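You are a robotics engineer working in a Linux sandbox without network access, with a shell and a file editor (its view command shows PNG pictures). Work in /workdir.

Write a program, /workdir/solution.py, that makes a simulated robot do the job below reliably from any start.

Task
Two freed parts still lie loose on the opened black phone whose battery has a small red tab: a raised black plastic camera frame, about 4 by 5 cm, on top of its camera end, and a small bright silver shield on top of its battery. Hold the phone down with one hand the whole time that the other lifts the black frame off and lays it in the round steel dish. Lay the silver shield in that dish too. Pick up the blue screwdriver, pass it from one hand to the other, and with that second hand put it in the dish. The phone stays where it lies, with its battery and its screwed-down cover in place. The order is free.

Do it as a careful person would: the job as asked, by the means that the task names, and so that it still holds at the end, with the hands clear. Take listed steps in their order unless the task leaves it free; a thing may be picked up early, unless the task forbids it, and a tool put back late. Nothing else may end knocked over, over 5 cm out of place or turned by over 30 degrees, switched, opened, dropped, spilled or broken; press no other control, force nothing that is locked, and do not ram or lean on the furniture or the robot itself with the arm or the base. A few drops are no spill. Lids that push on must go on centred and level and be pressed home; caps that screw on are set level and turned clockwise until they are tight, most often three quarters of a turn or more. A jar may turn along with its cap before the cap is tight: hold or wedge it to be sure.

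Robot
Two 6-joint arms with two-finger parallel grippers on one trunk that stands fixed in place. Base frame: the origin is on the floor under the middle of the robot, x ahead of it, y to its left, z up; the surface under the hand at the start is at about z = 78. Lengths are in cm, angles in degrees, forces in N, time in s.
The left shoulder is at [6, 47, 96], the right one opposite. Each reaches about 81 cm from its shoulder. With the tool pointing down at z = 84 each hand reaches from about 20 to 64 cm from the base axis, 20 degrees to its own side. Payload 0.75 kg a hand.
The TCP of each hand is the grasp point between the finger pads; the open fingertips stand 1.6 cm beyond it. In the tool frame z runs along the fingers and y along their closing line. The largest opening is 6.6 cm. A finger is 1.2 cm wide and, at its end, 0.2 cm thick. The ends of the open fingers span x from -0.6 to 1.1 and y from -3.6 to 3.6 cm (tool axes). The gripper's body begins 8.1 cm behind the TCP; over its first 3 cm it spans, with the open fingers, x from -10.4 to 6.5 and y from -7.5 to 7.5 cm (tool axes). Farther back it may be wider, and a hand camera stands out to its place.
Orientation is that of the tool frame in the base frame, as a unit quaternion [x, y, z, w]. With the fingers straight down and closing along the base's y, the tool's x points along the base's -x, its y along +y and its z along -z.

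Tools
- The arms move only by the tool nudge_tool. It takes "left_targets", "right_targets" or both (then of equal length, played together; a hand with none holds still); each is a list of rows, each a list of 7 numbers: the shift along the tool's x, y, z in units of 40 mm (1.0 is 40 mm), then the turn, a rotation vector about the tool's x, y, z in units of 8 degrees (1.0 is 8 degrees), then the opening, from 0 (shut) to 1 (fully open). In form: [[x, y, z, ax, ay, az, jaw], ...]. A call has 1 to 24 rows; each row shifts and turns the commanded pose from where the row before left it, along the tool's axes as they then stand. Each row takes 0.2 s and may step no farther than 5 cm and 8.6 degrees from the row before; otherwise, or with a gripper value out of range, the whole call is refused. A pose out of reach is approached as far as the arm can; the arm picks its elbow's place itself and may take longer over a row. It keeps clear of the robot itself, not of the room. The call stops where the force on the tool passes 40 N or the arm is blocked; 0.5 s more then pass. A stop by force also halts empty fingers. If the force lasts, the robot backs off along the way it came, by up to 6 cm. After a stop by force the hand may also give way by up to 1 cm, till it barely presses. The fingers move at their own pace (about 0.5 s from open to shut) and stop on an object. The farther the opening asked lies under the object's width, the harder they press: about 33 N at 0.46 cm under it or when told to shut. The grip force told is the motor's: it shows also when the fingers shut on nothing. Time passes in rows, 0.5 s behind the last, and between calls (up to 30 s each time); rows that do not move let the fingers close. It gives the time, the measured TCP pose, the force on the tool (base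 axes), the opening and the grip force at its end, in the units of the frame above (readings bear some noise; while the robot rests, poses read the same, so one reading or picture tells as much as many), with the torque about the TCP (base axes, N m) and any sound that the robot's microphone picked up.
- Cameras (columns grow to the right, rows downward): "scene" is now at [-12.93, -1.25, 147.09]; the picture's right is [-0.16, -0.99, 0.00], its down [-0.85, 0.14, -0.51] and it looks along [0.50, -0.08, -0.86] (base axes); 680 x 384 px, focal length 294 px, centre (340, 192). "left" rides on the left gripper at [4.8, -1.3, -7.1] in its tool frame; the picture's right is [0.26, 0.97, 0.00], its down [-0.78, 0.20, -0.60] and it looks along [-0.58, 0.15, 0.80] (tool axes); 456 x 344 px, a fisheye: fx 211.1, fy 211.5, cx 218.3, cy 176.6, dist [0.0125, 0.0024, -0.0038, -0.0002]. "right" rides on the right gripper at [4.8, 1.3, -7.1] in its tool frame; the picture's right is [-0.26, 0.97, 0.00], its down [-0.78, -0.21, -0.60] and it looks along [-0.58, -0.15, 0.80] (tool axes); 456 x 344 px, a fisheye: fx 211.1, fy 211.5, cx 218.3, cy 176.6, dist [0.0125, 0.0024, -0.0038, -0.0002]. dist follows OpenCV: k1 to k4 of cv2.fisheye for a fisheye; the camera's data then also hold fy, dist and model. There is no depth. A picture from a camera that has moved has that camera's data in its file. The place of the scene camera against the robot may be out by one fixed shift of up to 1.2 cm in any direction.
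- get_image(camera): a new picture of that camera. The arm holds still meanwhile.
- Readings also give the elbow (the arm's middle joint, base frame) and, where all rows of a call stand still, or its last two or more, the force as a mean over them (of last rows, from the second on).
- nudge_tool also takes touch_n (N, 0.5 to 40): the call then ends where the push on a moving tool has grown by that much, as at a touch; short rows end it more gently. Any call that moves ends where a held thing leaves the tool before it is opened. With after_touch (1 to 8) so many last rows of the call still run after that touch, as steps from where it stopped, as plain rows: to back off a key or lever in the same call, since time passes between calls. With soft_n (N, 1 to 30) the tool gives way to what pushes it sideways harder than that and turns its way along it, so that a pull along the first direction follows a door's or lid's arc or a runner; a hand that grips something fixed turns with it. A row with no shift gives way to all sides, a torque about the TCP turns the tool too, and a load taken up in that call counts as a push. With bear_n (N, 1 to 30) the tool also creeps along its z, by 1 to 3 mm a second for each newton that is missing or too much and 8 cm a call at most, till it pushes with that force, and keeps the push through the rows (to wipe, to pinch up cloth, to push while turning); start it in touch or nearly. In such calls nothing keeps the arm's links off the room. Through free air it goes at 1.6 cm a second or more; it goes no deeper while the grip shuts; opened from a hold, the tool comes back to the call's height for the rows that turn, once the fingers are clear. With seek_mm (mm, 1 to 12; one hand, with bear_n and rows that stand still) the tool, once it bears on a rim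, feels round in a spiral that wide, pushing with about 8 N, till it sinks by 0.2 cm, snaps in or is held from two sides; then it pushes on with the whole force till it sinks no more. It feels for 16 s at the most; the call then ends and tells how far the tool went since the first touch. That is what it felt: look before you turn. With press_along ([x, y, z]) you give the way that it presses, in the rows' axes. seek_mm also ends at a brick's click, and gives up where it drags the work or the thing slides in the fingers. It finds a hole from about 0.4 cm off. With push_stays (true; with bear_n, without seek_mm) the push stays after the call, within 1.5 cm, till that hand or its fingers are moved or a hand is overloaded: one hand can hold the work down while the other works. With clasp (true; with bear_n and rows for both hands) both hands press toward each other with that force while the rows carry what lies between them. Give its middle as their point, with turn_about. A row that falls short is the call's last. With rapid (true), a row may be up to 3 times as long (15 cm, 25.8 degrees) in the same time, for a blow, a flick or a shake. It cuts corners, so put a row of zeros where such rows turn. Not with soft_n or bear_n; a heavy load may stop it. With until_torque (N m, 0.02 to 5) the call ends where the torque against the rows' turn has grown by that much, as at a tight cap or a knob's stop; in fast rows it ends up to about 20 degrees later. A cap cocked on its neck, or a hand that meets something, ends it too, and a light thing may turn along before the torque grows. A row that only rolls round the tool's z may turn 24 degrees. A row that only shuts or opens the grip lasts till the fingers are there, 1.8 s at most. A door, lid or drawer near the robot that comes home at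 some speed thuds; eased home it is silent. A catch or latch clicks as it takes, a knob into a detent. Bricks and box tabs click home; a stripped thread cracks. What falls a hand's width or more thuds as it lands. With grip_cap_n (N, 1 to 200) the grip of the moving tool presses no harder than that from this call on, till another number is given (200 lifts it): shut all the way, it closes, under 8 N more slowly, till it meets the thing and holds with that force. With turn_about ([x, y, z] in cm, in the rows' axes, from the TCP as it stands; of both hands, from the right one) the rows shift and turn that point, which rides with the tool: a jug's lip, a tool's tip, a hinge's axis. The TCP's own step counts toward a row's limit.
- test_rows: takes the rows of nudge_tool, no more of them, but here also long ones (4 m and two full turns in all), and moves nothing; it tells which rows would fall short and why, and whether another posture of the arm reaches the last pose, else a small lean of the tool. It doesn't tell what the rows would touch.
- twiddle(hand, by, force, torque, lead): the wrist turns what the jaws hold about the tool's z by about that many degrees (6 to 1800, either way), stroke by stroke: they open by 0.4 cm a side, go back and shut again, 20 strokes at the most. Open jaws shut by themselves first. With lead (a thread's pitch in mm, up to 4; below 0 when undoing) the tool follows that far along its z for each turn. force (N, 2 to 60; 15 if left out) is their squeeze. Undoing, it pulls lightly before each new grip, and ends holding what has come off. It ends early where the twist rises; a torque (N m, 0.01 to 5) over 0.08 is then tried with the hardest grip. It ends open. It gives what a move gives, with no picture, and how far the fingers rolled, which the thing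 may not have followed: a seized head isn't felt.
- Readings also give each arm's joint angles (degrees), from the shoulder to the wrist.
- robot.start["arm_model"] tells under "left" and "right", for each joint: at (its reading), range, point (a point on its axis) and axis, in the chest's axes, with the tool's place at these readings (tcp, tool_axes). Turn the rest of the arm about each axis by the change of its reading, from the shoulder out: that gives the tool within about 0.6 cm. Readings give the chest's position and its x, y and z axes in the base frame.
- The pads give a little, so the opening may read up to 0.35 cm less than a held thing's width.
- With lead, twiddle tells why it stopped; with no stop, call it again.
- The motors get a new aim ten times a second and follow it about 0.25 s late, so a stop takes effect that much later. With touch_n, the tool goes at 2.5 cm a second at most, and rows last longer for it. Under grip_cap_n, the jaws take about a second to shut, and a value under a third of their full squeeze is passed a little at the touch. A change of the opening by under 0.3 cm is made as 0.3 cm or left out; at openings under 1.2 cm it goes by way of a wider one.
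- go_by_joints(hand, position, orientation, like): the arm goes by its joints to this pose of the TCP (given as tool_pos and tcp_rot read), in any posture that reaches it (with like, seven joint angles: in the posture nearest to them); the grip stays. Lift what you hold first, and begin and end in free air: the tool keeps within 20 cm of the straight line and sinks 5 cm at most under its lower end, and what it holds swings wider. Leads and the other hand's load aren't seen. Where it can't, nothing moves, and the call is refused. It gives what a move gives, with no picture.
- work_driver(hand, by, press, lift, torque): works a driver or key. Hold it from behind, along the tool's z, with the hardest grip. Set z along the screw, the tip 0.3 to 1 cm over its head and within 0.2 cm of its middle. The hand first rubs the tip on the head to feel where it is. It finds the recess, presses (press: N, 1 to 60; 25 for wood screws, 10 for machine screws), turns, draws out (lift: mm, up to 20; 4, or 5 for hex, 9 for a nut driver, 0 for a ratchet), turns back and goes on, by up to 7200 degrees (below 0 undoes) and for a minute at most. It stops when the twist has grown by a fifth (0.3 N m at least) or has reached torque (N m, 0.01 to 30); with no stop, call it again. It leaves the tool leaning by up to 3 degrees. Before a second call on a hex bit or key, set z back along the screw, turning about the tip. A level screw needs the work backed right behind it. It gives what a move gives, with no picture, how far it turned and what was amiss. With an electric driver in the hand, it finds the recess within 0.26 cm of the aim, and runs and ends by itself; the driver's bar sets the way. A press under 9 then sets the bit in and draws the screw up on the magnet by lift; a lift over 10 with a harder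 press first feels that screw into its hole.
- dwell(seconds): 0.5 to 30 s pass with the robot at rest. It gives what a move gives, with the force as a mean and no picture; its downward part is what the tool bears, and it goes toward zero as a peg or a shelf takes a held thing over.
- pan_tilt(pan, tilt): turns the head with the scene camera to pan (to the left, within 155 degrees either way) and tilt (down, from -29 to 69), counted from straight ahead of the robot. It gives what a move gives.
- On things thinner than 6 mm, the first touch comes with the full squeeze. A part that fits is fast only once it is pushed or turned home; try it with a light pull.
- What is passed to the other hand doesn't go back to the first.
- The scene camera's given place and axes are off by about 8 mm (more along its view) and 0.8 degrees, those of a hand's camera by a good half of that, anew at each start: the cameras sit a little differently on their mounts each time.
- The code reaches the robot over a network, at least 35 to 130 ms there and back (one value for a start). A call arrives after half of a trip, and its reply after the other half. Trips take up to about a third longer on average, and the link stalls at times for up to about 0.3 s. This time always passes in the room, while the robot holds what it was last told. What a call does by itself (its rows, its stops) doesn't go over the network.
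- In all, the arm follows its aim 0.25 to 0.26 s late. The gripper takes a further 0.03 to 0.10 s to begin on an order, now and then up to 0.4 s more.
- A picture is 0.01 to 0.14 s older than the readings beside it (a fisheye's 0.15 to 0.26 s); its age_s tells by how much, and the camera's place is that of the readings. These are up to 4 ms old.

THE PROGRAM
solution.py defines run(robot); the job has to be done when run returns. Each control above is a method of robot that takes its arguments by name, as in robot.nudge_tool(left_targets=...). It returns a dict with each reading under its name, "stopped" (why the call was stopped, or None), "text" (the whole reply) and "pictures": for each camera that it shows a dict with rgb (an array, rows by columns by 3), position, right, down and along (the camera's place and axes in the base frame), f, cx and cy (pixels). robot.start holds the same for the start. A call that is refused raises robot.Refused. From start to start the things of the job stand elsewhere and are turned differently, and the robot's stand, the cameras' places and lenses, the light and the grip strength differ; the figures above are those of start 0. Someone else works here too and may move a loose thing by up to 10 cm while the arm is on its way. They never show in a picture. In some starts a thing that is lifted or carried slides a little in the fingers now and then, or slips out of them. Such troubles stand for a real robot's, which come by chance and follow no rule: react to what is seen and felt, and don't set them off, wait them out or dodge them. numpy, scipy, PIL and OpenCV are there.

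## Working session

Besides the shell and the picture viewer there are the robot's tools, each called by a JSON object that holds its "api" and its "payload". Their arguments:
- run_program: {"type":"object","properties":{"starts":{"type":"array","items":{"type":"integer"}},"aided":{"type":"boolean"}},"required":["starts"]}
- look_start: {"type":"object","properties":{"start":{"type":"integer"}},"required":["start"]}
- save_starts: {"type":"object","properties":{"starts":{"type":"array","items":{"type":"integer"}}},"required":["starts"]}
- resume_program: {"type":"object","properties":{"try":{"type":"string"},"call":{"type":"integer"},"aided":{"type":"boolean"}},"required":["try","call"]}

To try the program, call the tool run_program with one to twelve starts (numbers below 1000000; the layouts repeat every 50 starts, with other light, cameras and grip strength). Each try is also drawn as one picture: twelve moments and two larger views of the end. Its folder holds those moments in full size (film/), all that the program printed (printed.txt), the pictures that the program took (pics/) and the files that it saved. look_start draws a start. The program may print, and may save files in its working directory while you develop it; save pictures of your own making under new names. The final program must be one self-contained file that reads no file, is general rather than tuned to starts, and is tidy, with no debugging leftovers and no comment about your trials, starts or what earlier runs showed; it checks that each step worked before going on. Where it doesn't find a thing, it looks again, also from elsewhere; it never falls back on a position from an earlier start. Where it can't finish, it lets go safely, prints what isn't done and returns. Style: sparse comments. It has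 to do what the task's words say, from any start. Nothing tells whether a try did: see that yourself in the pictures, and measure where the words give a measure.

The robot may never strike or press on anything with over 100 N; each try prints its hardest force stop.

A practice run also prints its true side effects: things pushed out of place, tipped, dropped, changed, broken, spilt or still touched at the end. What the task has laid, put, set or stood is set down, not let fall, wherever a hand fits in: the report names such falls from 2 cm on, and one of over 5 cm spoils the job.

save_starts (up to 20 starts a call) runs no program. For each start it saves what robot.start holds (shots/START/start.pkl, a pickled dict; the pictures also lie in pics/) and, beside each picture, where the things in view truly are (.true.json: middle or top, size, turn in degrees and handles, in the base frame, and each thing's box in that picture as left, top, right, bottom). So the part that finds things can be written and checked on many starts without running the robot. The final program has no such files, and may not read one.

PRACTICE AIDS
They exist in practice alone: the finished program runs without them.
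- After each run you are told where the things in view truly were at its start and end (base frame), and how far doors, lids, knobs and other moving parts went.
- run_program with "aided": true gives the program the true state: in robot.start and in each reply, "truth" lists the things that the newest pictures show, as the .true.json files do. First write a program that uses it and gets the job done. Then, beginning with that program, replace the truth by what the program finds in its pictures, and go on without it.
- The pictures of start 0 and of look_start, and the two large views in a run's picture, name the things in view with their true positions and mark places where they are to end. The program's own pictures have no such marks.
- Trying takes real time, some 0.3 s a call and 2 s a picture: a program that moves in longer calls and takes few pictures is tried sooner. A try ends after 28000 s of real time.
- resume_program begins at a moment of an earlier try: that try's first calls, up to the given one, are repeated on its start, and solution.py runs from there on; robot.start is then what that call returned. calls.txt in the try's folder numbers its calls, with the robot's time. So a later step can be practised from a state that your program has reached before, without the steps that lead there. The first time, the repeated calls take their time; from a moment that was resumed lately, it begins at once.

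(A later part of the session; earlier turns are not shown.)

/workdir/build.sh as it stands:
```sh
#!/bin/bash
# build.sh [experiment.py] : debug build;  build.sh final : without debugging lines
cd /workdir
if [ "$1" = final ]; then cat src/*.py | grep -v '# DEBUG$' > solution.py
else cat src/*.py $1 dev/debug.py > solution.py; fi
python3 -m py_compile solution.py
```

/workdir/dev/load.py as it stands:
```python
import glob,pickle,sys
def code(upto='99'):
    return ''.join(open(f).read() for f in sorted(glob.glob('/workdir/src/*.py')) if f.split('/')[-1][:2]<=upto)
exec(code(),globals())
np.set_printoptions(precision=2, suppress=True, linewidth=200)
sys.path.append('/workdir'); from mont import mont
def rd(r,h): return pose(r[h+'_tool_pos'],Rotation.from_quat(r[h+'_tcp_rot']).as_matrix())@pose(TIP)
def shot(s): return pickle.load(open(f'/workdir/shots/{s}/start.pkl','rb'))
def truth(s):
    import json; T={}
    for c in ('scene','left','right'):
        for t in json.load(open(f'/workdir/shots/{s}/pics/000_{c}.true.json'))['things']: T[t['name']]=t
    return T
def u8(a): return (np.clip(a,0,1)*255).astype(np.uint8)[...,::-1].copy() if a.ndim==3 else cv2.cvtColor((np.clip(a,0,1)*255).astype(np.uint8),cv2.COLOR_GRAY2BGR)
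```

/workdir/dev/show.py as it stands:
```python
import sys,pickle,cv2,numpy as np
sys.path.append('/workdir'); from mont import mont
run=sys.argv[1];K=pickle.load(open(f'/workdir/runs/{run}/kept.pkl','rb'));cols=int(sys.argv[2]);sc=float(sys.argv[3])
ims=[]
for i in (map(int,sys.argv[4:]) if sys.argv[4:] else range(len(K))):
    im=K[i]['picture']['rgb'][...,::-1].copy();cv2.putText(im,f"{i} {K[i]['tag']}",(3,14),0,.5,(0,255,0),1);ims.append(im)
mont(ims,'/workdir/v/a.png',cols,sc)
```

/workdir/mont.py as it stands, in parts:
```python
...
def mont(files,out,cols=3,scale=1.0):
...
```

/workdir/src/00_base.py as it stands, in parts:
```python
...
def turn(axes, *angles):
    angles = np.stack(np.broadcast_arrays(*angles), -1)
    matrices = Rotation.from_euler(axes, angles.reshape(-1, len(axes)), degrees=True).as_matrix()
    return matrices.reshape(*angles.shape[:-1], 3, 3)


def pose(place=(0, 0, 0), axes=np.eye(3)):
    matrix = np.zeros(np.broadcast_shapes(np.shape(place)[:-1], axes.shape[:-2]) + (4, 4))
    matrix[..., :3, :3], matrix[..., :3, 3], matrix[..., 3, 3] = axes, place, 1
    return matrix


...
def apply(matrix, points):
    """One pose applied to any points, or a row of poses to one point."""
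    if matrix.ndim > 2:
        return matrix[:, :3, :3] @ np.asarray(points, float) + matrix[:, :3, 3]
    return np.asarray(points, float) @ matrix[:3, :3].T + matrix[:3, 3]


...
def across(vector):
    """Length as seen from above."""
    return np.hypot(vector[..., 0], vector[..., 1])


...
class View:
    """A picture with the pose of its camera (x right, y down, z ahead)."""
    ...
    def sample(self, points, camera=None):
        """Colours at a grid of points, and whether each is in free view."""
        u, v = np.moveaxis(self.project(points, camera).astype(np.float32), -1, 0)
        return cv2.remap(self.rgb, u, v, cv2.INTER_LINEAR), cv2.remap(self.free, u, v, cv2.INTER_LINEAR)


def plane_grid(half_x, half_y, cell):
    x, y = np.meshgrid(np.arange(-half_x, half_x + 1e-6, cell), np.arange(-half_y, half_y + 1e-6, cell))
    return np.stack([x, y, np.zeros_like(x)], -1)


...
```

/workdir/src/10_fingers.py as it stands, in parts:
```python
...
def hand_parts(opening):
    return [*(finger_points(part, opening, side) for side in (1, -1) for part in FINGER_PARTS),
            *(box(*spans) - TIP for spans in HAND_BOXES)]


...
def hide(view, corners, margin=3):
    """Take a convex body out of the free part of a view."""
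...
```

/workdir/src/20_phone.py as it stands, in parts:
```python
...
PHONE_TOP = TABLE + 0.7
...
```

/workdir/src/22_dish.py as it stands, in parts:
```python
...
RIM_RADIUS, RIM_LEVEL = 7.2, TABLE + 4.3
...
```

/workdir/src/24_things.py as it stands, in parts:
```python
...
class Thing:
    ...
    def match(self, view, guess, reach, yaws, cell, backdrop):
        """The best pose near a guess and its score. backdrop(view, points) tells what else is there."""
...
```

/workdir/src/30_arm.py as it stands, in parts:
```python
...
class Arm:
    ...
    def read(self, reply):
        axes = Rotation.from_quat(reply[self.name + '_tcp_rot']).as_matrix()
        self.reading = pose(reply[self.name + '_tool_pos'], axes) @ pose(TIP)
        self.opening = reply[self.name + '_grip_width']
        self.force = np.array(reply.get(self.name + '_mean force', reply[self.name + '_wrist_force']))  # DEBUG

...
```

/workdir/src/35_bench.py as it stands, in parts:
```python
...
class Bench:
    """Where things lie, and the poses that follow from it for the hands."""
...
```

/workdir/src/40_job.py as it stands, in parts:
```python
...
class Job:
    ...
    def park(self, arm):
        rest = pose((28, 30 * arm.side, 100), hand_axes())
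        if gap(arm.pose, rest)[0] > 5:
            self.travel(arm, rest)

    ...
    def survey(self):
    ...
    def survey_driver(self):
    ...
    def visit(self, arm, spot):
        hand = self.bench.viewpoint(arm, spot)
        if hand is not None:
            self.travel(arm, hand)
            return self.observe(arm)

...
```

View /workdir/v/a.png

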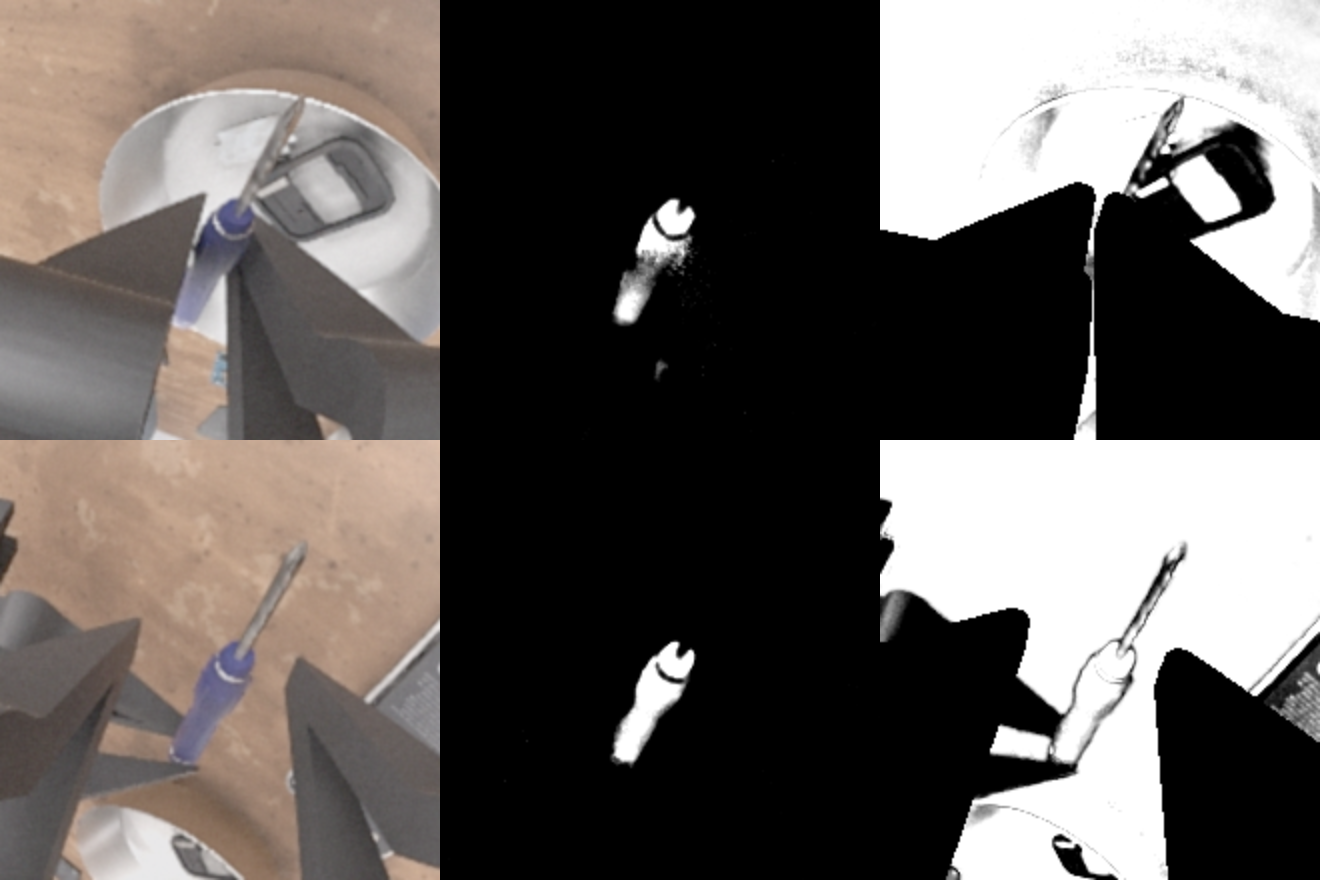

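```bash
cd /workdir && sed -n 476,512p runs/023_start6/log.txt | cut -c1-190; rm -f v/a.png; python3 dev/show.py 023_start6 3 1 66 67 68 69 70 71
```

```text
288 move right to [ 28. -30. 100.] off [0.14 0.13 0.08] 0.5 F [10.68  8.88  3.  ] w 5.41 effort 0.02
290 pic 66 scene
290 survey driver [45.17 -7.3  78.7 ] 4.249112129211426 ERR [3.66 1.03 0.2 ] yaw 182 (tilt 1)
291 jaw right 6.6 6.6
292 move right to [43.77 -8.73 85.  ] off [ 0.04 -0.14 -0.1 ] 0.2 F [-17.35 -17.92  -1.8 ] w 6.6 effort 0.12
294 pic 67 right
294 search blue screwdriver [44.12 -6.4  78.7 ] score 5.52
294 track blue screwdriver [44.03 -6.38 78.5 ] 38 up [0. 0.] score 6.06 ERR [ 2.55  1.92 -0.  ] yaw 180 (tilt 1)
294 grasp right blue screwdriver 4.4 Grasp(x=2.35, yaw=0, pitch=10, width=0.95, opening=2.75, way_out=array([0., 0., 1.]))
295 move right to [46.25 -4.64 84.08] off [0.19 0.07 0.1 ] 0.4 F [1.49 0.68 4.79] w 2.71 effort 0.3
297 pic 68 right
297 phone quality 0.22
297 phone quality 0.39
297 track blue screwdriver [44.58 -5.95 78.5 ] 37 up [0. 0.] score 5.82 ERR [3.11 2.33 0.  ] yaw 179 (tilt 1)
298 move right to [46.84 -4.25 80.58] off [-0.02  0.07 -0.22] 0.3 F [-17.45 -18.5    2.12] w 2.71 effort 0.37
300 pic 69 right
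300 phone quality 0.41
300 phone quality 0.5
300 track blue screwdriver [45.03 -5.61 78.5 ] 38 up [0. 0.] score 5.43 ERR [3.55 2.68 0.  ] yaw 180 (tilt 1)
301 move right to [47.25 -3.87 79.38] off [ 0.01  0.03 -0.12] 0.4 F [-18.61 -18.44   2.49] w 2.71 effort 0.55
303 pic 70 right
303 phone quality 0.59
303 phone quality 0.54
303 track blue screwdriver [44.64 -5.91 78.5 ] 37 up [0. 0.] score 5.07 ERR [3.18 2.36 0.  ] yaw 179 (tilt 1)
304 move right to [46.9  -4.22 79.18] off [ 0.02 -0.12 -0.76] 0.8 F [16.96 16.73 -1.4 ] w 2.11 effort 0.35
305 move right to [46.9  -4.22 79.18] off [-0.14 -0.13 -0.94] 0.9 F [16.   15.68 -3.24] w 2.11 effort 0.35
306 move right to [46.9  -4.22 79.18] off [-0.19 -0.15 -0.99] 0.9 F [18.95 18.68 -3.28] w 2.11 effort 0.35
307 move right to [46.9  -4.22 78.13] off [-0.02  0.03 -0.15] 0.2 F [14.69 14.45  1.09] w 2.11 effort 0.32
308 press right [-0.03  0.02 -0.09] F [-1.2 -1.4  0.4]
310 pic 71 right
312 jaw right 0 0.99
313 move right to [46.74 -4.18 83.99] off [-0.38 -0.3  -1.59] 1.8 F [-3.12 -3.43 -8.83] w 0.99 effort 0.56
313 meeting [41.92  1.7  87.  ] [-41 -39  49] [ 16   1 -26] [-2.48 -0.74 -0.  ] [ 0.57 -0.82 -0.  ]
314 move right to [44.18  2.15 85.41] off [-0.08 -0.01 -0.63] 0.3 F [11.61  6.96 -1.34] w 0.99 effort 0.02
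315 jaw left 4 3.96
316 move left to [38.42  4.21 93.39] off [-0.09 -0.02 -0.1 ] 0.5 F [-10.48  13.24  -1.33] w 3.96 effort 0.06
318 pic 72 left
```

View /workdir/v/a.png

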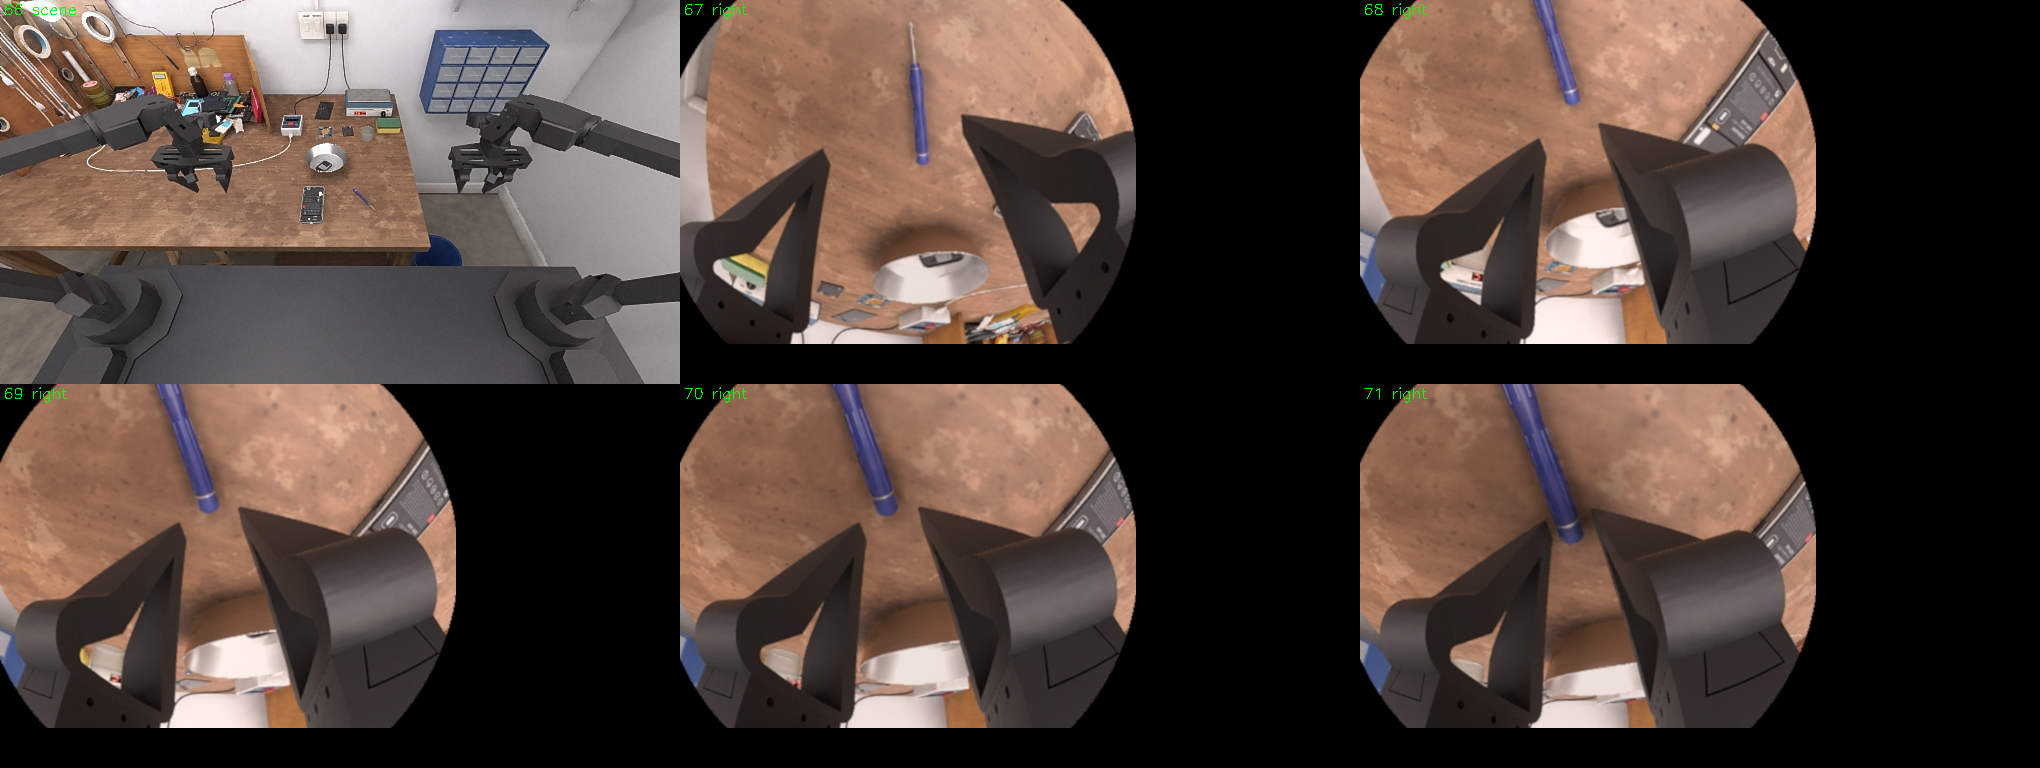

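```bash
cd /workdir && python3 - <<'EOF'
import re,glob
for f in sorted(glob.glob('runs/02[36]*/log.txt')):
    prev=None;seq=[];out=[]
    for l in open(f):
        m=re.match(r'\s*(\d+) move (\w+) to (\[.*?\]) off \[(.*?)\]',l)
        if not m: continue
        key=(m[2],m[3]); off=[float(x) for x in m[4].split()]
        if key==prev: seq.append(off)
        else:
            if len(seq)>1: out.append((n,seq))
            seq=[off]; n=m[1]
        prev=key
    print(f,len(out),'thrice',sum(len(s)>2 for _,s in out))
    for n,s in out:
        if len(s)>2: print('   ',n,s)
EOF
cat > dev/e21.py <<'EOF'


def run(robot):
    job = Job(robot)
    b = job.bench
    job.survey()
    spot = job.survey_driver()
    for arm in job.arms:
        job.park(arm.partner)
        job.visit(arm, spot)
EOF
./build.sh dev/e21.py
```

```text
runs/023_start0/log.txt 0 thrice 0
runs/023_start12/log.txt 1 thrice 0
runs/023_start6/log.txt 4 thrice 2
    33 [[0.11, -0.23, 0.11], [0.1, -0.19, 0.11], [0.11, -0.19, 0.13]]
    304 [[0.02, -0.12, -0.76], [-0.14, -0.13, -0.94], [-0.19, -0.15, -0.99]]
runs/023_start8/log.txt 0 thrice 0
runs/026_start6/log.txt 13 thrice 1
    250 [[-0.3, 0.0, -0.08], [-0.27, -0.02, -0.07], [-0.15, -0.06, 0.02]]
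runs/026_start8/log.txt 16 thrice 1
    18 [[0.16, -0.16, 0.01], [-0.19, 0.23, -0.25], [-0.05, 0.04, -0.01]]
```

{"api": "run_program", "payload": {"starts": [1,3,4,13,14,15,16,17,18,19,21,22], "aided": true}}

```text
start 1: the program ran to its end; ended at 26 s after 13 calls; force stops 0; side effects: screwdriver was dragged, not carried; picture: runs/027_start1/film.png
truly, at the start (base frame, cm): opened phone middle [41.0, 5.0, 78.4], turned -90.0 degrees; camera frame middle [45.9, 4.5, 78.9], turned -90.0 degrees; steel parts dish middle [62.0, 6.2, 80.1], turned -87.0 degrees; shield can middle [39.5, 5.0, 78.8], turned -90.0 degrees; blue screwdriver middle [52.6, -10.6, 78.5], turned -8.0 degrees; phone battery middle [40.1, 5.0, 78.5], turned -90.0 degrees; board cover middle [46.1, 5.0, 78.6], turned -90.0 degrees; usb plug middle [76.1, 15.0, 79.1], turned -90.0 degrees
truly, at the end (base frame, cm): opened phone middle [41.0, 5.0, 78.4], turned -90.0 degrees; camera frame middle [45.9, 4.5, 78.9], turned -90.0 degrees; steel parts dish middle [62.0, 6.2, 80.1], turned -87.0 degrees; shield can middle [39.5, 5.0, 78.8], turned -90.0 degrees; blue screwdriver middle [49.6, -18.7, 78.5], turned -13.0 degrees; phone power button middle [42.2, 1.3, 78.4], slid to -0.0 (shut 0.0, open 0.1); board cover middle [46.1, 5.0, 78.6], turned -90.0 degrees; phone battery middle [40.1, 5.0, 78.5], turned -90.0 degrees; small plastic cup middle [75.5, -16.0, 80.0], turned -90.0 degrees; customer's battery middle [80.0, -8.5, 78.2], turned -84.0 degrees; customer's board middle [80.0, 1.0, 78.1], turned -90.0 degrees; sponge middle [82.0, -25.5, 79.6]; charger switch middle [79.8, 15.0, 82.0], turned to -9.0 degrees (shut -9.0, open 9.0); bench charger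 middle [82.1, 15.0, 79.8], turned -90.0 degrees
truly, parts that move: charger switch turns from -9 (shut) to 9 (open) degrees: -9 at the start, -9 to -9 on the way, -9 at the end; heater knob turns from 0 (shut) to 120 (open) degrees: 0 at the start, 0 to 0 on the way, 0 at the end; phone power button slides from 0 (shut) to 1 (open) mm: -0 at the start, -0 to -0 on the way, -0 at the end

start 3: the program ran to its end; ended at 26 s after 13 calls; force stops 0; side effects: none; picture: runs/027_start3/film.png
truly, at the start (base frame, cm): opened phone middle [36.0, 10.0, 78.4], turned -90.0 degrees; camera frame middle [40.9, 9.5, 78.9], turned -90.0 degrees; steel parts dish middle [60.4, 5.6, 80.1], turned -67.0 degrees; shield can middle [34.5, 10.0, 78.8], turned -90.0 degrees; blue screwdriver middle [29.8, -6.5, 78.5], turned -84.0 degrees; phone battery middle [35.1, 10.0, 78.5], turned -90.0 degrees; board cover middle [41.1, 10.0, 78.6], turned -90.0 degrees
truly, at the end (base frame, cm): opened phone middle [36.0, 10.0, 78.4], turned -90.0 degrees; camera frame middle [40.9, 9.5, 78.9], turned -90.0 degrees; steel parts dish middle [60.4, 5.6, 80.1], turned -67.0 degrees; shield can middle [34.5, 10.0, 78.8], turned -90.0 degrees; blue screwdriver middle [29.8, -6.5, 78.5], turned -84.0 degrees; phone power button middle [37.2, 6.3, 78.4], slid to -0.0 (shut 0.0, open 0.1); phone screw middle [39.6, 6.9, 78.6], turned -90.0 degrees; phone battery middle [35.1, 10.0, 78.5], turned -90.0 degrees; board cover middle [41.1, 10.0, 78.6], turned -90.0 degrees; small plastic cup middle [70.5, -11.0, 80.0], turned -90.0 degrees; customer's battery middle [75.0, -3.5, 78.2], turned -84.0 degrees; customer's board middle [75.0, 6.0, 78.1], turned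 -90.0 degrees
truly, parts that move: phone power button slides from 0 (shut) to 1 (open) mm: -0 at the start, -0 to -0 on the way, -0 at the end

start 4: the program ran to its end; ended at 25 s after 13 calls; force stops 0; side effects: none; picture: runs/027_start4/film.png
truly, at the start (base frame, cm): opened phone middle [36.0, 5.0, 78.4], turned -90.0 degrees; camera frame middle [40.9, 4.5, 78.9], turned -90.0 degrees; steel parts dish middle [56.4, -1.9, 80.1], turned -16.0 degrees; shield can middle [34.5, 5.0, 78.8], turned -90.0 degrees; blue screwdriver middle [33.7, -11.7, 78.5], turned -11.0 degrees; phone battery middle [35.1, 5.0, 78.5], turned -90.0 degrees; board cover middle [41.1, 5.0, 78.6], turned -90.0 degrees
truly, at the end (base frame, cm): opened phone middle [36.0, 5.0, 78.4], turned -90.0 degrees; camera frame middle [40.9, 4.5, 78.9], turned -90.0 degrees; steel parts dish middle [56.4, -1.9, 80.1], turned -16.0 degrees; shield can middle [34.5, 5.0, 78.8], turned -90.0 degrees; blue screwdriver middle [33.7, -11.7, 78.5], turned -11.0 degrees; phone power button middle [37.2, 1.3, 78.4], slid to -0.0 (shut 0.0, open 0.1); phone battery middle [35.1, 5.0, 78.5], turned -90.0 degrees; board cover middle [41.1, 5.0, 78.6], turned -90.0 degrees; small plastic cup middle [70.5, -16.0, 80.0], turned -90.0 degrees; customer's battery middle [75.0, -8.5, 78.2], turned -84.0 degrees; customer's board middle [75.0, 1.0, 78.1], turned -90.0 degrees; usb plug middle [71.1, 15.0, 79.1], turned -90.0 degrees
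truly, parts that move: phone power button slides from 0 (shut) to 1 (open) mm: -0 at the start, -0 to -0 on the way, -0 at the end

start 13: the program ran to its end; ended at 25 s after 13 calls; force stops 0; side effects: none; picture: runs/027_start13/film.png
truly, at the start (base frame, cm): opened phone middle [36.0, 5.0, 78.4], turned -90.0 degrees; camera frame middle [40.9, 4.5, 78.9], turned -90.0 degrees; steel parts dish middle [55.7, 0.4, 80.1], turned 135.0 degrees; shield can middle [34.5, 5.0, 78.8], turned -90.0 degrees; blue screwdriver middle [35.5, -5.3, 78.5], turned -71.0 degrees; phone battery middle [35.1, 5.0, 78.5], turned -90.0 degrees; board cover middle [41.1, 5.0, 78.6], turned -90.0 degrees; usb plug middle [71.1, 15.0, 79.1], turned -90.0 degrees
truly, at the end (base frame, cm): opened phone middle [36.0, 5.0, 78.4], turned -90.0 degrees; camera frame middle [40.9, 4.5, 78.9], turned -90.0 degrees; steel parts dish middle [55.7, 0.4, 80.1], turned 135.0 degrees; shield can middle [34.5, 5.0, 78.8], turned -90.0 degrees; blue screwdriver middle [35.5, -5.3, 78.5], turned -71.0 degrees; phone power button middle [37.2, 1.3, 78.4], slid to -0.0 (shut 0.0, open 0.1); phone battery middle [35.1, 5.0, 78.5], turned -90.0 degrees; board cover middle [41.1, 5.0, 78.6], turned -90.0 degrees; phone screw middle [39.6, 8.1, 78.6], turned -90.0 degrees; phone screw middle [41.2, 8.1, 78.6], turned -90.0 degrees; small plastic cup middle [70.5, -16.0, 80.0], turned -90.0 degrees; customer's battery middle [75.0, -8.5, 78.2], turned -84.0 degrees; customer's board middle [75.0, 1.0, 78.1], turned -90.0 degrees; usb plug middle [71.1, 15.0, 79.1], turned -90.0 degrees; charger switch middle [74.8, 15.0, 82.0], turned to -9.0 degrees (shut -9.0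, open 9.0); sponge middle [77.0, -25.5, 79.6]
truly, parts that move: charger switch turns from -9 (shut) to 9 (open) degrees: -9 at the start, -9 to -9 on the way, -9 at the end; phone power button slides from 0 (shut) to 1 (open) mm: -0 at the start, -0 to -0 on the way, -0 at the end

start 14: the program ran to its end; ended at 26 s after 13 calls; force stops 0; side effects: none; picture: runs/027_start14/film.png
truly, at the start (base frame, cm): opened phone middle [36.0, 5.0, 78.4], turned -90.0 degrees; camera frame middle [40.9, 4.5, 78.9], turned -90.0 degrees; steel parts dish middle [56.1, -5.9, 80.1], turned 179.0 degrees; shield can middle [34.5, 5.0, 78.8], turned -90.0 degrees; blue screwdriver middle [39.3, -7.5, 78.5], turned 79.0 degrees; board cover middle [41.1, 5.0, 78.6], turned -90.0 degrees; phone battery middle [35.1, 5.0, 78.5], turned -90.0 degrees; usb plug middle [71.1, 15.0, 79.1], turned -90.0 degrees; charger switch middle [74.8, 15.0, 82.0], turned to -9.0 degrees (shut -9.0, open 9.0); small plastic cup middle [70.5, -16.0, 80.0], turned -90.0 degrees; bench charger middle [77.1, 15.0, 79.8], turned -90.0 degrees
truly, at the end (base frame, cm): opened phone middle [36.0, 5.0, 78.4], turned -90.0 degrees; camera frame middle [40.9, 4.5, 78.9], turned -90.0 degrees; steel parts dish middle [56.1, -5.9, 80.1], turned 179.0 degrees; shield can middle [34.5, 5.0, 78.8], turned -90.0 degrees; blue screwdriver middle [39.3, -7.5, 78.5], turned 79.0 degrees; phone power button middle [37.2, 1.3, 78.4], slid to -0.0 (shut 0.0, open 0.1); phone screw middle [39.6, 1.9, 78.6], turned -90.0 degrees; phone screw middle [42.6, 1.9, 78.6], turned -90.0 degrees; board cover middle [41.1, 5.0, 78.6], turned -90.0 degrees; phone battery middle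 [35.1, 5.0, 78.5], turned -90.0 degrees; small plastic cup middle [70.5, -16.0, 80.0], turned -90.0 degrees; customer's battery middle [75.0, -8.5, 78.2], turned -84.0 degrees; customer's board middle [75.0, 1.0, 78.1], turned -90.0 degrees; usb plug middle [71.1, 15.0, 79.1], turned -90.0 degrees; charger switch middle [74.8, 15.0, 82.0], turned to -9.0 degrees (shut -9.0, open 9.0); sponge middle [77.0, -25.5, 79.6]
truly, parts that move: charger switch turns from -9 (shut) to 9 (open) degrees: -9 at the start, -9 to -9 on the way, -9 at the end; phone power button slides from 0 (shut) to 1 (open) mm: -0 at the start, -0 to -0 on the way, -0 at the end

start 15: the program ran to its end; ended at 25 s after 13 calls; force stops 0; side effects: none; picture: runs/027_start15/film.png
truly, at the start (base frame, cm): opened phone middle [36.0, 5.0, 78.4], turned -90.0 degrees; camera frame middle [40.9, 4.5, 78.9], turned -90.0 degrees; steel parts dish middle [56.6, -3.8, 80.1], turned 171.0 degrees; shield can middle [34.5, 5.0, 78.8], turned -90.0 degrees; blue screwdriver middle [25.8, -13.4, 78.5], turned -112.0 degrees; phone battery middle [35.1, 5.0, 78.5], turned -90.0 degrees; board cover middle [41.1, 5.0, 78.6], turned -90.0 degrees; usb plug middle [71.1, 15.0, 79.1], turned -90.0 degrees
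truly, at the end (base frame, cm): opened phone middle [36.0, 5.0, 78.4], turned -90.0 degrees; camera frame middle [40.9, 4.5, 78.9], turned -90.0 degrees; steel parts dish middle [56.6, -3.8, 80.1], turned 171.0 degrees; shield can middle [34.5, 5.0, 78.8], turned -90.0 degrees; blue screwdriver middle [25.8, -13.4, 78.5], turned -112.0 degrees; phone power button middle [37.2, 1.3, 78.4], slid to -0.0 (shut 0.0, open 0.1); phone battery middle [35.1, 5.0, 78.5], turned -90.0 degrees; board cover middle [41.1, 5.0, 78.6], turned -90.0 degrees; small plastic cup middle [70.5, -16.0, 80.0], turned -90.0 degrees
truly, parts that move: phone power button slides from 0 (shut) to 1 (open) mm: -0 at the start, -0 to -0 on the way, -0 at the end

start 16: the program ran to its end; ended at 27 s after 13 calls; force stops 0; side effects: none; picture: runs/027_start16/film.png
truly, at the start (base frame, cm): opened phone middle [36.0, 5.0, 78.4], turned -90.0 degrees; camera frame middle [40.9, 4.5, 78.9], turned -90.0 degrees; steel parts dish middle [59.6, 1.5, 80.1], turned -56.0 degrees; shield can middle [34.5, 5.0, 78.8], turned -90.0 degrees; blue screwdriver middle [26.1, -13.5, 78.5], turned -79.0 degrees; phone battery middle [35.1, 5.0, 78.5], turned -90.0 degrees; board cover middle [41.1, 5.0, 78.6], turned -90.0 degrees; usb plug middle [71.1, 15.0, 79.1], turned -90.0 degrees
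truly, at the end (base frame, cm): opened phone middle [36.0, 5.0, 78.4], turned -90.0 degrees; camera frame middle [40.9, 4.5, 78.9], turned -90.0 degrees; steel parts dish middle [59.6, 1.5, 80.1], turned -56.0 degrees; shield can middle [34.5, 5.0, 78.8], turned -90.0 degrees; blue screwdriver middle [26.1, -13.5, 78.5], turned -79.0 degrees; phone battery middle [35.1, 5.0, 78.5], turned -90.0 degrees; board cover middle [41.1, 5.0, 78.6], turned -90.0 degrees; small plastic cup middle [70.5, -16.0, 80.0], turned -90.0 degrees

start 17: the program ran to its end; ended at 24 s after 13 calls; force stops 0; side effects: none; picture: runs/027_start17/film.png
truly, at the start (base frame, cm): opened phone middle [36.0, 5.0, 78.4], turned -90.0 degrees; camera frame middle [40.9, 4.5, 78.9], turned -90.0 degrees; steel parts dish middle [57.4, 4.3, 80.1], turned -70.0 degrees; shield can middle [34.5, 5.0, 78.8], turned -90.0 degrees; blue screwdriver middle [26.6, -3.9, 78.5], turned 106.0 degrees; phone battery middle [35.1, 5.0, 78.5], turned -90.0 degrees; board cover middle [41.1, 5.0, 78.6], turned -90.0 degrees
truly, at the end (base frame, cm): opened phone middle [36.0, 5.0, 78.4], turned -90.0 degrees; camera frame middle [40.9, 4.5, 78.9], turned -90.0 degrees; steel parts dish middle [57.4, 4.3, 80.1], turned -70.0 degrees; shield can middle [34.5, 5.0, 78.8], turned -90.0 degrees; blue screwdriver middle [26.6, -3.9, 78.5], turned 106.0 degrees; phone battery middle [35.1, 5.0, 78.5], turned -90.0 degrees; board cover middle [41.1, 5.0, 78.6], turned -90.0 degrees

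start 18: the program ran to its end; ended at 26 s after 13 calls; force stops 0; side effects: none; picture: runs/027_start18/film.png
truly, at the start (base frame, cm): opened phone middle [36.0, 5.0, 78.4], turned -90.0 degrees; camera frame middle [40.9, 4.5, 78.9], turned -90.0 degrees; steel parts dish middle [57.8, 4.8, 80.1], turned -80.0 degrees; shield can middle [34.5, 5.0, 78.8], turned -90.0 degrees; blue screwdriver middle [27.5, -15.0, 78.5], turned 52.0 degrees; phone battery middle [35.1, 5.0, 78.5], turned -90.0 degrees; board cover middle [41.1, 5.0, 78.6], turned -90.0 degrees; small plastic cup middle [70.5, -16.0, 80.0], turned -90.0 degrees
truly, at the end (base frame, cm): opened phone middle [36.0, 5.0, 78.4], turned -90.0 degrees; camera frame middle [40.9, 4.5, 78.9], turned -90.0 degrees; steel parts dish middle [57.8, 4.8, 80.1], turned -80.0 degrees; shield can middle [34.5, 5.0, 78.8], turned -90.0 degrees; blue screwdriver middle [27.5, -15.0, 78.5], turned 52.0 degrees; phone battery middle [35.1, 5.0, 78.5], turned -90.0 degrees; board cover middle [41.1, 5.0, 78.6], turned -90.0 degrees; small plastic cup middle [70.5, -16.0, 80.0], turned -90.0 degrees

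start 19: the program ran to its end; ended at 27 s after 15 calls; force stops 0; side effects: none; picture: runs/027_start19/film.png
truly, at the start (base frame, cm): opened phone middle [36.0, 0.0, 78.4], turned -90.0 degrees; camera frame middle [40.9, -0.5, 78.9], turned -90.0 degrees; steel parts dish middle [54.7, -7.2, 80.1], turned -3.0 degrees; shield can middle [34.5, 0.0, 78.8], turned -90.0 degrees; blue screwdriver middle [34.2, -21.6, 78.5], turned -171.0 degrees; phone battery middle [35.1, 0.0, 78.5], turned -90.0 degrees; board cover middle [41.1, 0.0, 78.6], turned -90.0 degrees
truly, at the end (base frame, cm): opened phone middle [36.0, 0.0, 78.4], turned -90.0 degrees; camera frame middle [40.9, -0.5, 78.9], turned -90.0 degrees; steel parts dish middle [54.7, -7.2, 80.1], turned -3.0 degrees; shield can middle [34.5, 0.0, 78.8], turned -90.0 degrees; blue screwdriver middle [34.2, -21.6, 78.5], turned -171.0 degrees; phone battery middle [35.1, 0.0, 78.5], turned -90.0 degrees; board cover middle [41.1, 0.0, 78.6], turned -90.0 degrees; small plastic cup middle [70.5, -21.0, 80.0], turned -90.0 degrees; customer's battery middle [75.0, -13.5, 78.2], turned -84.0 degrees; sponge middle [77.0, -30.5, 79.6]; customer's board middle [75.0, -4.0, 78.1], turned -90.0 degrees

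start 21: the program ran to its end; ended at 23 s after 13 calls; force stops 0; side effects: none; picture: runs/027_start21/film.png
truly, at the start (base frame, cm): opened phone middle [36.0, 5.0, 78.4], turned -90.0 degrees; camera frame middle [40.9, 4.5, 78.9], turned -90.0 degrees; steel parts dish middle [55.3, -6.8, 80.1], turned -36.0 degrees; shield can middle [34.5, 5.0, 78.8], turned -90.0 degrees; blue screwdriver middle [36.7, -2.9, 78.5], turned 68.0 degrees; phone battery middle [35.1, 5.0, 78.5], turned -90.0 degrees; board cover middle [41.1, 5.0, 78.6], turned -90.0 degrees; usb plug middle [71.1, 15.0, 79.1], turned -90.0 degrees; charger switch middle [74.8, 15.0, 82.0], turned to -9.0 degrees (shut -9.0, open 9.0)
truly, at the end (base frame, cm): opened phone middle [36.0, 5.0, 78.4], turned -90.0 degrees; camera frame middle [40.9, 4.5, 78.9], turned -90.0 degrees; steel parts dish middle [55.3, -6.8, 80.1], turned -36.0 degrees; shield can middle [34.5, 5.0, 78.8], turned -90.0 degrees; blue screwdriver middle [36.7, -2.9, 78.5], turned 68.0 degrees; phone battery middle [35.1, 5.0, 78.5], turned -90.0 degrees; board cover middle [41.1, 5.0, 78.6], turned -90.0 degrees; small plastic cup middle [70.5, -16.0, 80.0], turned -90.0 degrees; usb plug middle [71.1, 15.0, 79.1], turned -90.0 degrees; customer's board middle [75.0, 1.0, 78.1], turned -90.0 degrees; customer's battery middle [75.0, -8.5, 78.2], turned -84.0 degrees; charger switch middle [74.8, 15.0, 82.0], turned to -9.0 degrees (shut -9.0, open 9.0)
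truly, parts that move: charger switch turns from -9 (shut) to 9 (open) degrees: -9 at the start, -9 to -9 on the way, -9 at the end

start 22: the program ran to its end; ended at 25 s after 13 calls; force stops 0; side effects: none; picture: runs/027_start22/film.png
truly, at the start (base frame, cm): opened phone middle [36.0, 10.0, 78.4], turned -90.0 degrees; camera frame middle [40.9, 9.5, 78.9], turned -90.0 degrees; steel parts dish middle [58.1, 0.9, 80.1], turned 95.0 degrees; shield can middle [34.5, 10.0, 78.8], turned -90.0 degrees; blue screwdriver middle [25.8, -10.6, 78.5], turned 110.0 degrees; phone battery middle [35.1, 10.0, 78.5], turned -90.0 degrees; board cover middle [41.1, 10.0, 78.6], turned -90.0 degrees; usb plug middle [71.1, 20.0, 79.1], turned -90.0 degrees; small plastic cup middle [70.5, -11.0, 80.0], turned -90.0 degrees; charger switch middle [74.8, 20.0, 82.0], turned to -9.0 degrees (shut -9.0, open 9.0)
truly, at the end (base frame, cm): opened phone middle [36.0, 10.0, 78.4], turned -90.0 degrees; camera frame middle [40.9, 9.5, 78.9], turned -90.0 degrees; steel parts dish middle [58.1, 0.9, 80.1], turned 95.0 degrees; shield can middle [34.5, 10.0, 78.8], turned -90.0 degrees; blue screwdriver middle [25.8, -10.6, 78.5], turned 110.0 degrees; phone power button middle [37.2, 6.3, 78.4], slid to -0.0 (shut 0.0, open 0.1); phone battery middle [35.1, 10.0, 78.5], turned -90.0 degrees; board cover middle [41.1, 10.0, 78.6], turned -90.0 degrees
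truly, parts that move: charger switch turns from -9 (shut) to 9 (open) degrees: -9 at the start, -9 to -9 on the way, -9 at the end; phone power button slides from 0 (shut) to 1 (open) mm: -0 at the start, -0 to -0 on the way, -0 at the end
```

```bash
cd /workdir; cut -c1-170 runs/027_start1/log.txt; python3 - <<'EOF'
import pickle
for k in pickle.load(open('/workdir/runs/027_start1/kept.pkl','rb')): print(k['tag'], k['truth']['blue screwdriver']['centre'])
EOF
grep -h "survey" runs/027_*/log.txt | cut -c1-150
```

```text
  0 mount left 0.97
  0 mount right 0.92
  1 move left to [ 28.  30. 100.] off [-0.13  0.12  0.07] 0.8 F [12.28 -7.86  2.94] w 6.6 effort 0.02
  2 move right to [ 28. -30. 100.] off [-0.12  0.01  0.08] 1.1 F [9.84 8.51 4.35] w 6.6 effort 0.02
  4 pic 0 scene
  4 survey [42.25  4.25 78.7 ] 0.0 0.8493331074714661 [63.25  5.5  82.3 ] 0.7853853702545166
  6 pic 1 scene
  6 survey driver [54.25 -9.5  78.7 ] 3.7598204612731934 ERR [0.65 3.28 0.2 ] yaw 178 (tilt 1)
  7 move left to [51.  -5.7 85. ] off [ 0.04 -0.01 -0.14] 0.4 F [-17.68  21.36   1.18] w 6.6 effort 0.45
  9 pic 2 left
  9 phone quality 0
  9 phone quality 0.18
 10 move left to [ 28.  30. 100.] off [ 0.03 -0.03  0.06] 0.9 F [11.24 -9.96  3.32] w 6.6 effort 0.02
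 11 move right to [ 52.67 -10.73  85.  ] off [-0.15  0.11 -0.18] 0.6 F [-16.41 -13.38  -0.32] w 6.6 effort 0.1
 13 pic 3 right
scene [52.6, -10.6, 78.5]
scene [52.6, -10.6, 78.5]
left [52.6, -10.6, 78.5]
right [49.6, -18.7, 78.5]
  4 survey [42.25  4.25 78.7 ] 0.0 0.8493331074714661 [63.25  5.5  82.3 ] 0.7853853702545166
  6 survey driver [54.25 -9.5  78.7 ] 3.7598204612731934 ERR [0.65 3.28 0.2 ] yaw 178 (tilt 1)
  4 survey [37.75  6.   78.7 ] 0.0 0.8511473536491394 [58.    1.25 82.3 ] 0.8888990879058838
  6 survey driver [38.75 -4.   78.7 ] 5.346682071685791 ERR [2.86 0.8  0.2 ] yaw 181 (tilt 1)
  4 survey [37.25  4.25 78.7 ] 0.0 0.8562349677085876 [57.   -6.25 82.3 ] 0.8740510940551758
  6 survey driver [38.5  -7.75 78.7 ] 5.467380523681641 ERR [-3.48  0.75  0.2 ] yaw 181 (tilt 1)
  4 survey [38.25  4.75 78.7 ] 0.0 0.8335250020027161 [58.5 -4.  82.3] 0.9153901934623718
  6 survey driver [ 29.25 -14.    78.7 ] 5.417158126831055 ERR [-0.16  0.15  0.2 ] yaw 2 (tilt 1)
  4 survey [34.25  3.5  78.7 ] 0.0 0.8356727957725525 [56.75  0.   82.3 ] 0.8953641653060913
  6 survey driver [ 26.5  -14.25  78.7 ] 5.382504940032959 ERR [3.58 1.   0.2 ] yaw 179 (tilt 1)
  4 survey [37.5   4.25 78.7 ] 0.0 0.8126820921897888 [58.5  3.5 82.3] 0.8283277153968811
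  6 survey driver [26.25 -5.25 78.7 ] 4.278405666351318 ERR [-0.49 -0.1   0.2 ] yaw 4 (tilt 1)
  4 survey [37.25  5.25 78.7 ] 0.0 0.8489013910293579 [59.   5.  82.3] 0.7829245328903198
  6 survey driver [ 27.  -14.   78.7] 4.929119110107422 ERR [-2.86  1.68  0.2 ] yaw 178 (tilt 1)
  4 survey [37.75  0.   78.7 ] 2.0 0.8384555578231812 [57.   -7.25 82.3 ] 0.8562589287757874
  6 survey driver [ 36.08 -23.82  78.7 ] 5.000101089477539 ERR [-0.17 -0.8   0.2 ] yaw 3 (tilt 1)
  4 survey [38.    5.25 78.7 ] 1.0 0.8496103882789612 [57.5  -6.75 82.3 ] 0.8498435020446777
  6 survey driver [36.88 -2.27 78.7 ] 4.845625400543213 ERR [-3.19  0.85  0.2 ] yaw 183 (tilt 1)
  4 survey [36.25 10.25 78.7 ] 0.0 0.8547608852386475 [58.   1.  82.3] 0.8879317045211792
  6 survey driver [ 24.  -11.   78.7] 5.761246681213379 ERR [-0.69 -0.15  0.2 ] yaw 0 (tilt 1)
  4 survey [37.   10.25 78.7 ] 0.0 0.8476122617721558 [62.    5.75 82.3 ] 0.8037838935852051
  6 survey driver [32.5 -6.5 78.7] 4.420631408691406 ERR [3.13 0.   0.2 ] yaw 184 (tilt 1)
  4 survey [35.75  6.5  78.7 ] 0.0 0.8542059659957886 [56.25 -0.5  82.3 ] 0.9368425011634827
  6 survey driver [33.75 -8.5  78.7 ] 4.7275071144104 ERR [0.55 3.13 0.2 ] yaw 181 (tilt 1)
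```

```bash
cd /workdir && cat > dev/h9.py <<'EOF'
exec(open('/workdir/dev/load.py').read())
import os
def say(*a): pass
def verdict(*a): return ''
def dataset():
    D=[]
    for f in sorted(glob.glob('/workdir/runs/02[0-9]*/kept.pkl')+glob.glob('/workdir/runs/03*/kept.pkl')):
        if '026' in f: continue
        for i,k in enumerate(pickle.load(open(f,'rb'))):
            t=k.get('truth',{}).get('blue screwdriver')
            if k['tag']=='scene' or not t or abs(t['centre'][2]-78.5)>.1: continue
            if across(k['pose'][:3,3]-t['centre'])>7 or k['pose'][2,3]<83 or k['opening']<6: continue
            T=k['truth']
            if 'steel parts dish' not in T: continue
            D.append((f.split('/')[-2],i,k))
    return D
def view_of(k):
    v=View(k['picture'],k['pose']@k['mount'])
    for part in hand_parts(k['opening'])[:4]: hide(v,apply(k['pose'],part))
    return v
def bench_of(k):
    b=Bench(); T=k['truth']; b.phone=pose(np.r_[T['opened phone']['centre'][:2],PHONE_TOP]); b.dish=np.r_[T['steel parts dish']['centre'][:2],RIM_LEVEL]; return b
if __name__=='__main__':
    ims=[]
    for run,i,k in dataset():
        v=view_of(k); b=bench_of(k); t=k['truth']['blue screwdriver']; d=b.driver
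        true=pose(t['centre'],turn('z',t['yaw']-90))@pose((-1.45,0,0))
        bd=functools.partial(b.backdrop,d)
        g,s=d.match(v,true,3,range(-10,11,2),0.1,bd); g2,s2=d.match(v,true@pose(axes=turn('z',180)),3,range(-10,11,2),0.1,bd)
        print(run,i,k['tag'],round(s,2),round(s2,2),(inv(true)@g)[:2,3])
        c,seen=v.sample(apply(g,plane_grid(8,1.2,0.04)))
        ims.append(u8(c*(0.5+0.5*seen[...,None])))
    mont(ims,'/workdir/v/a.png',4,1)
EOF
rm -f v/a.png; python3 dev/h9.py
```

```text
022_start8 67 right 7.06 5.98 [-0.2 -0.3]
023_start0 23 right 7.08 5.62 [-0.1 -0.3]
023_start12 47 right 7.22 5.85 [-0.1  0.2]
023_start6 67 right 7.35 6.0 [-0.5 -1.1]
023_start8 23 right 6.97 5.89 [-0.5 -0.3]
027_start1 2 left 5.14 4.2 [ 0.3 -0.1]
027_start13 2 left 6.27 5.21 [-0.2 -0.2]
027_start13 3 right 7.17 5.73 [-0.5 -0.8]
027_start14 2 left 6.4 5.64 [-0.7  1.2]
027_start14 3 right 6.92 5.84 [0.5 0.4]
027_start15 2 left 5.29 4.51 [0.2 1.7]
027_start15 3 right 7.24 5.66 [-0.7  0.4]
027_start16 2 left 6.71 5.46 [ 0.1 -0.2]
027_start16 3 right 7.4 5.88 [-0.  -0.2]
027_start17 2 left 6.9 5.79 [-0.4 -0.8]
027_start17 3 right 7.12 5.75 [-0.7  0.9]
027_start18 2 left 7.0 5.84 [-0.1  0.2]
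027_start18 3 right 6.99 5.82 [ 1.2 -0.8]
027_start19 2 left 6.25 5.12 [-1.1  0.3]
027_start19 3 right 6.9 5.78 [-0.2 -0.4]
027_start21 2 left 6.72 5.77 [0.1 0.4]
027_start21 3 right 7.07 5.77 [ 0.5 -1.1]
027_start22 2 left 6.84 5.37 [0.3 0.4]
027_start22 3 right 6.74 5.76 [ 0.6 -0.9]
027_start3 2 left 7.12 5.75 [-0.6 -1.1]
027_start3 3 right 7.16 5.81 [-0.   0.2]
027_start4 2 left 6.59 5.49 [-0.3  0.2]
027_start4 3 right 7.23 5.79 [ 0.3 -0.2]
```

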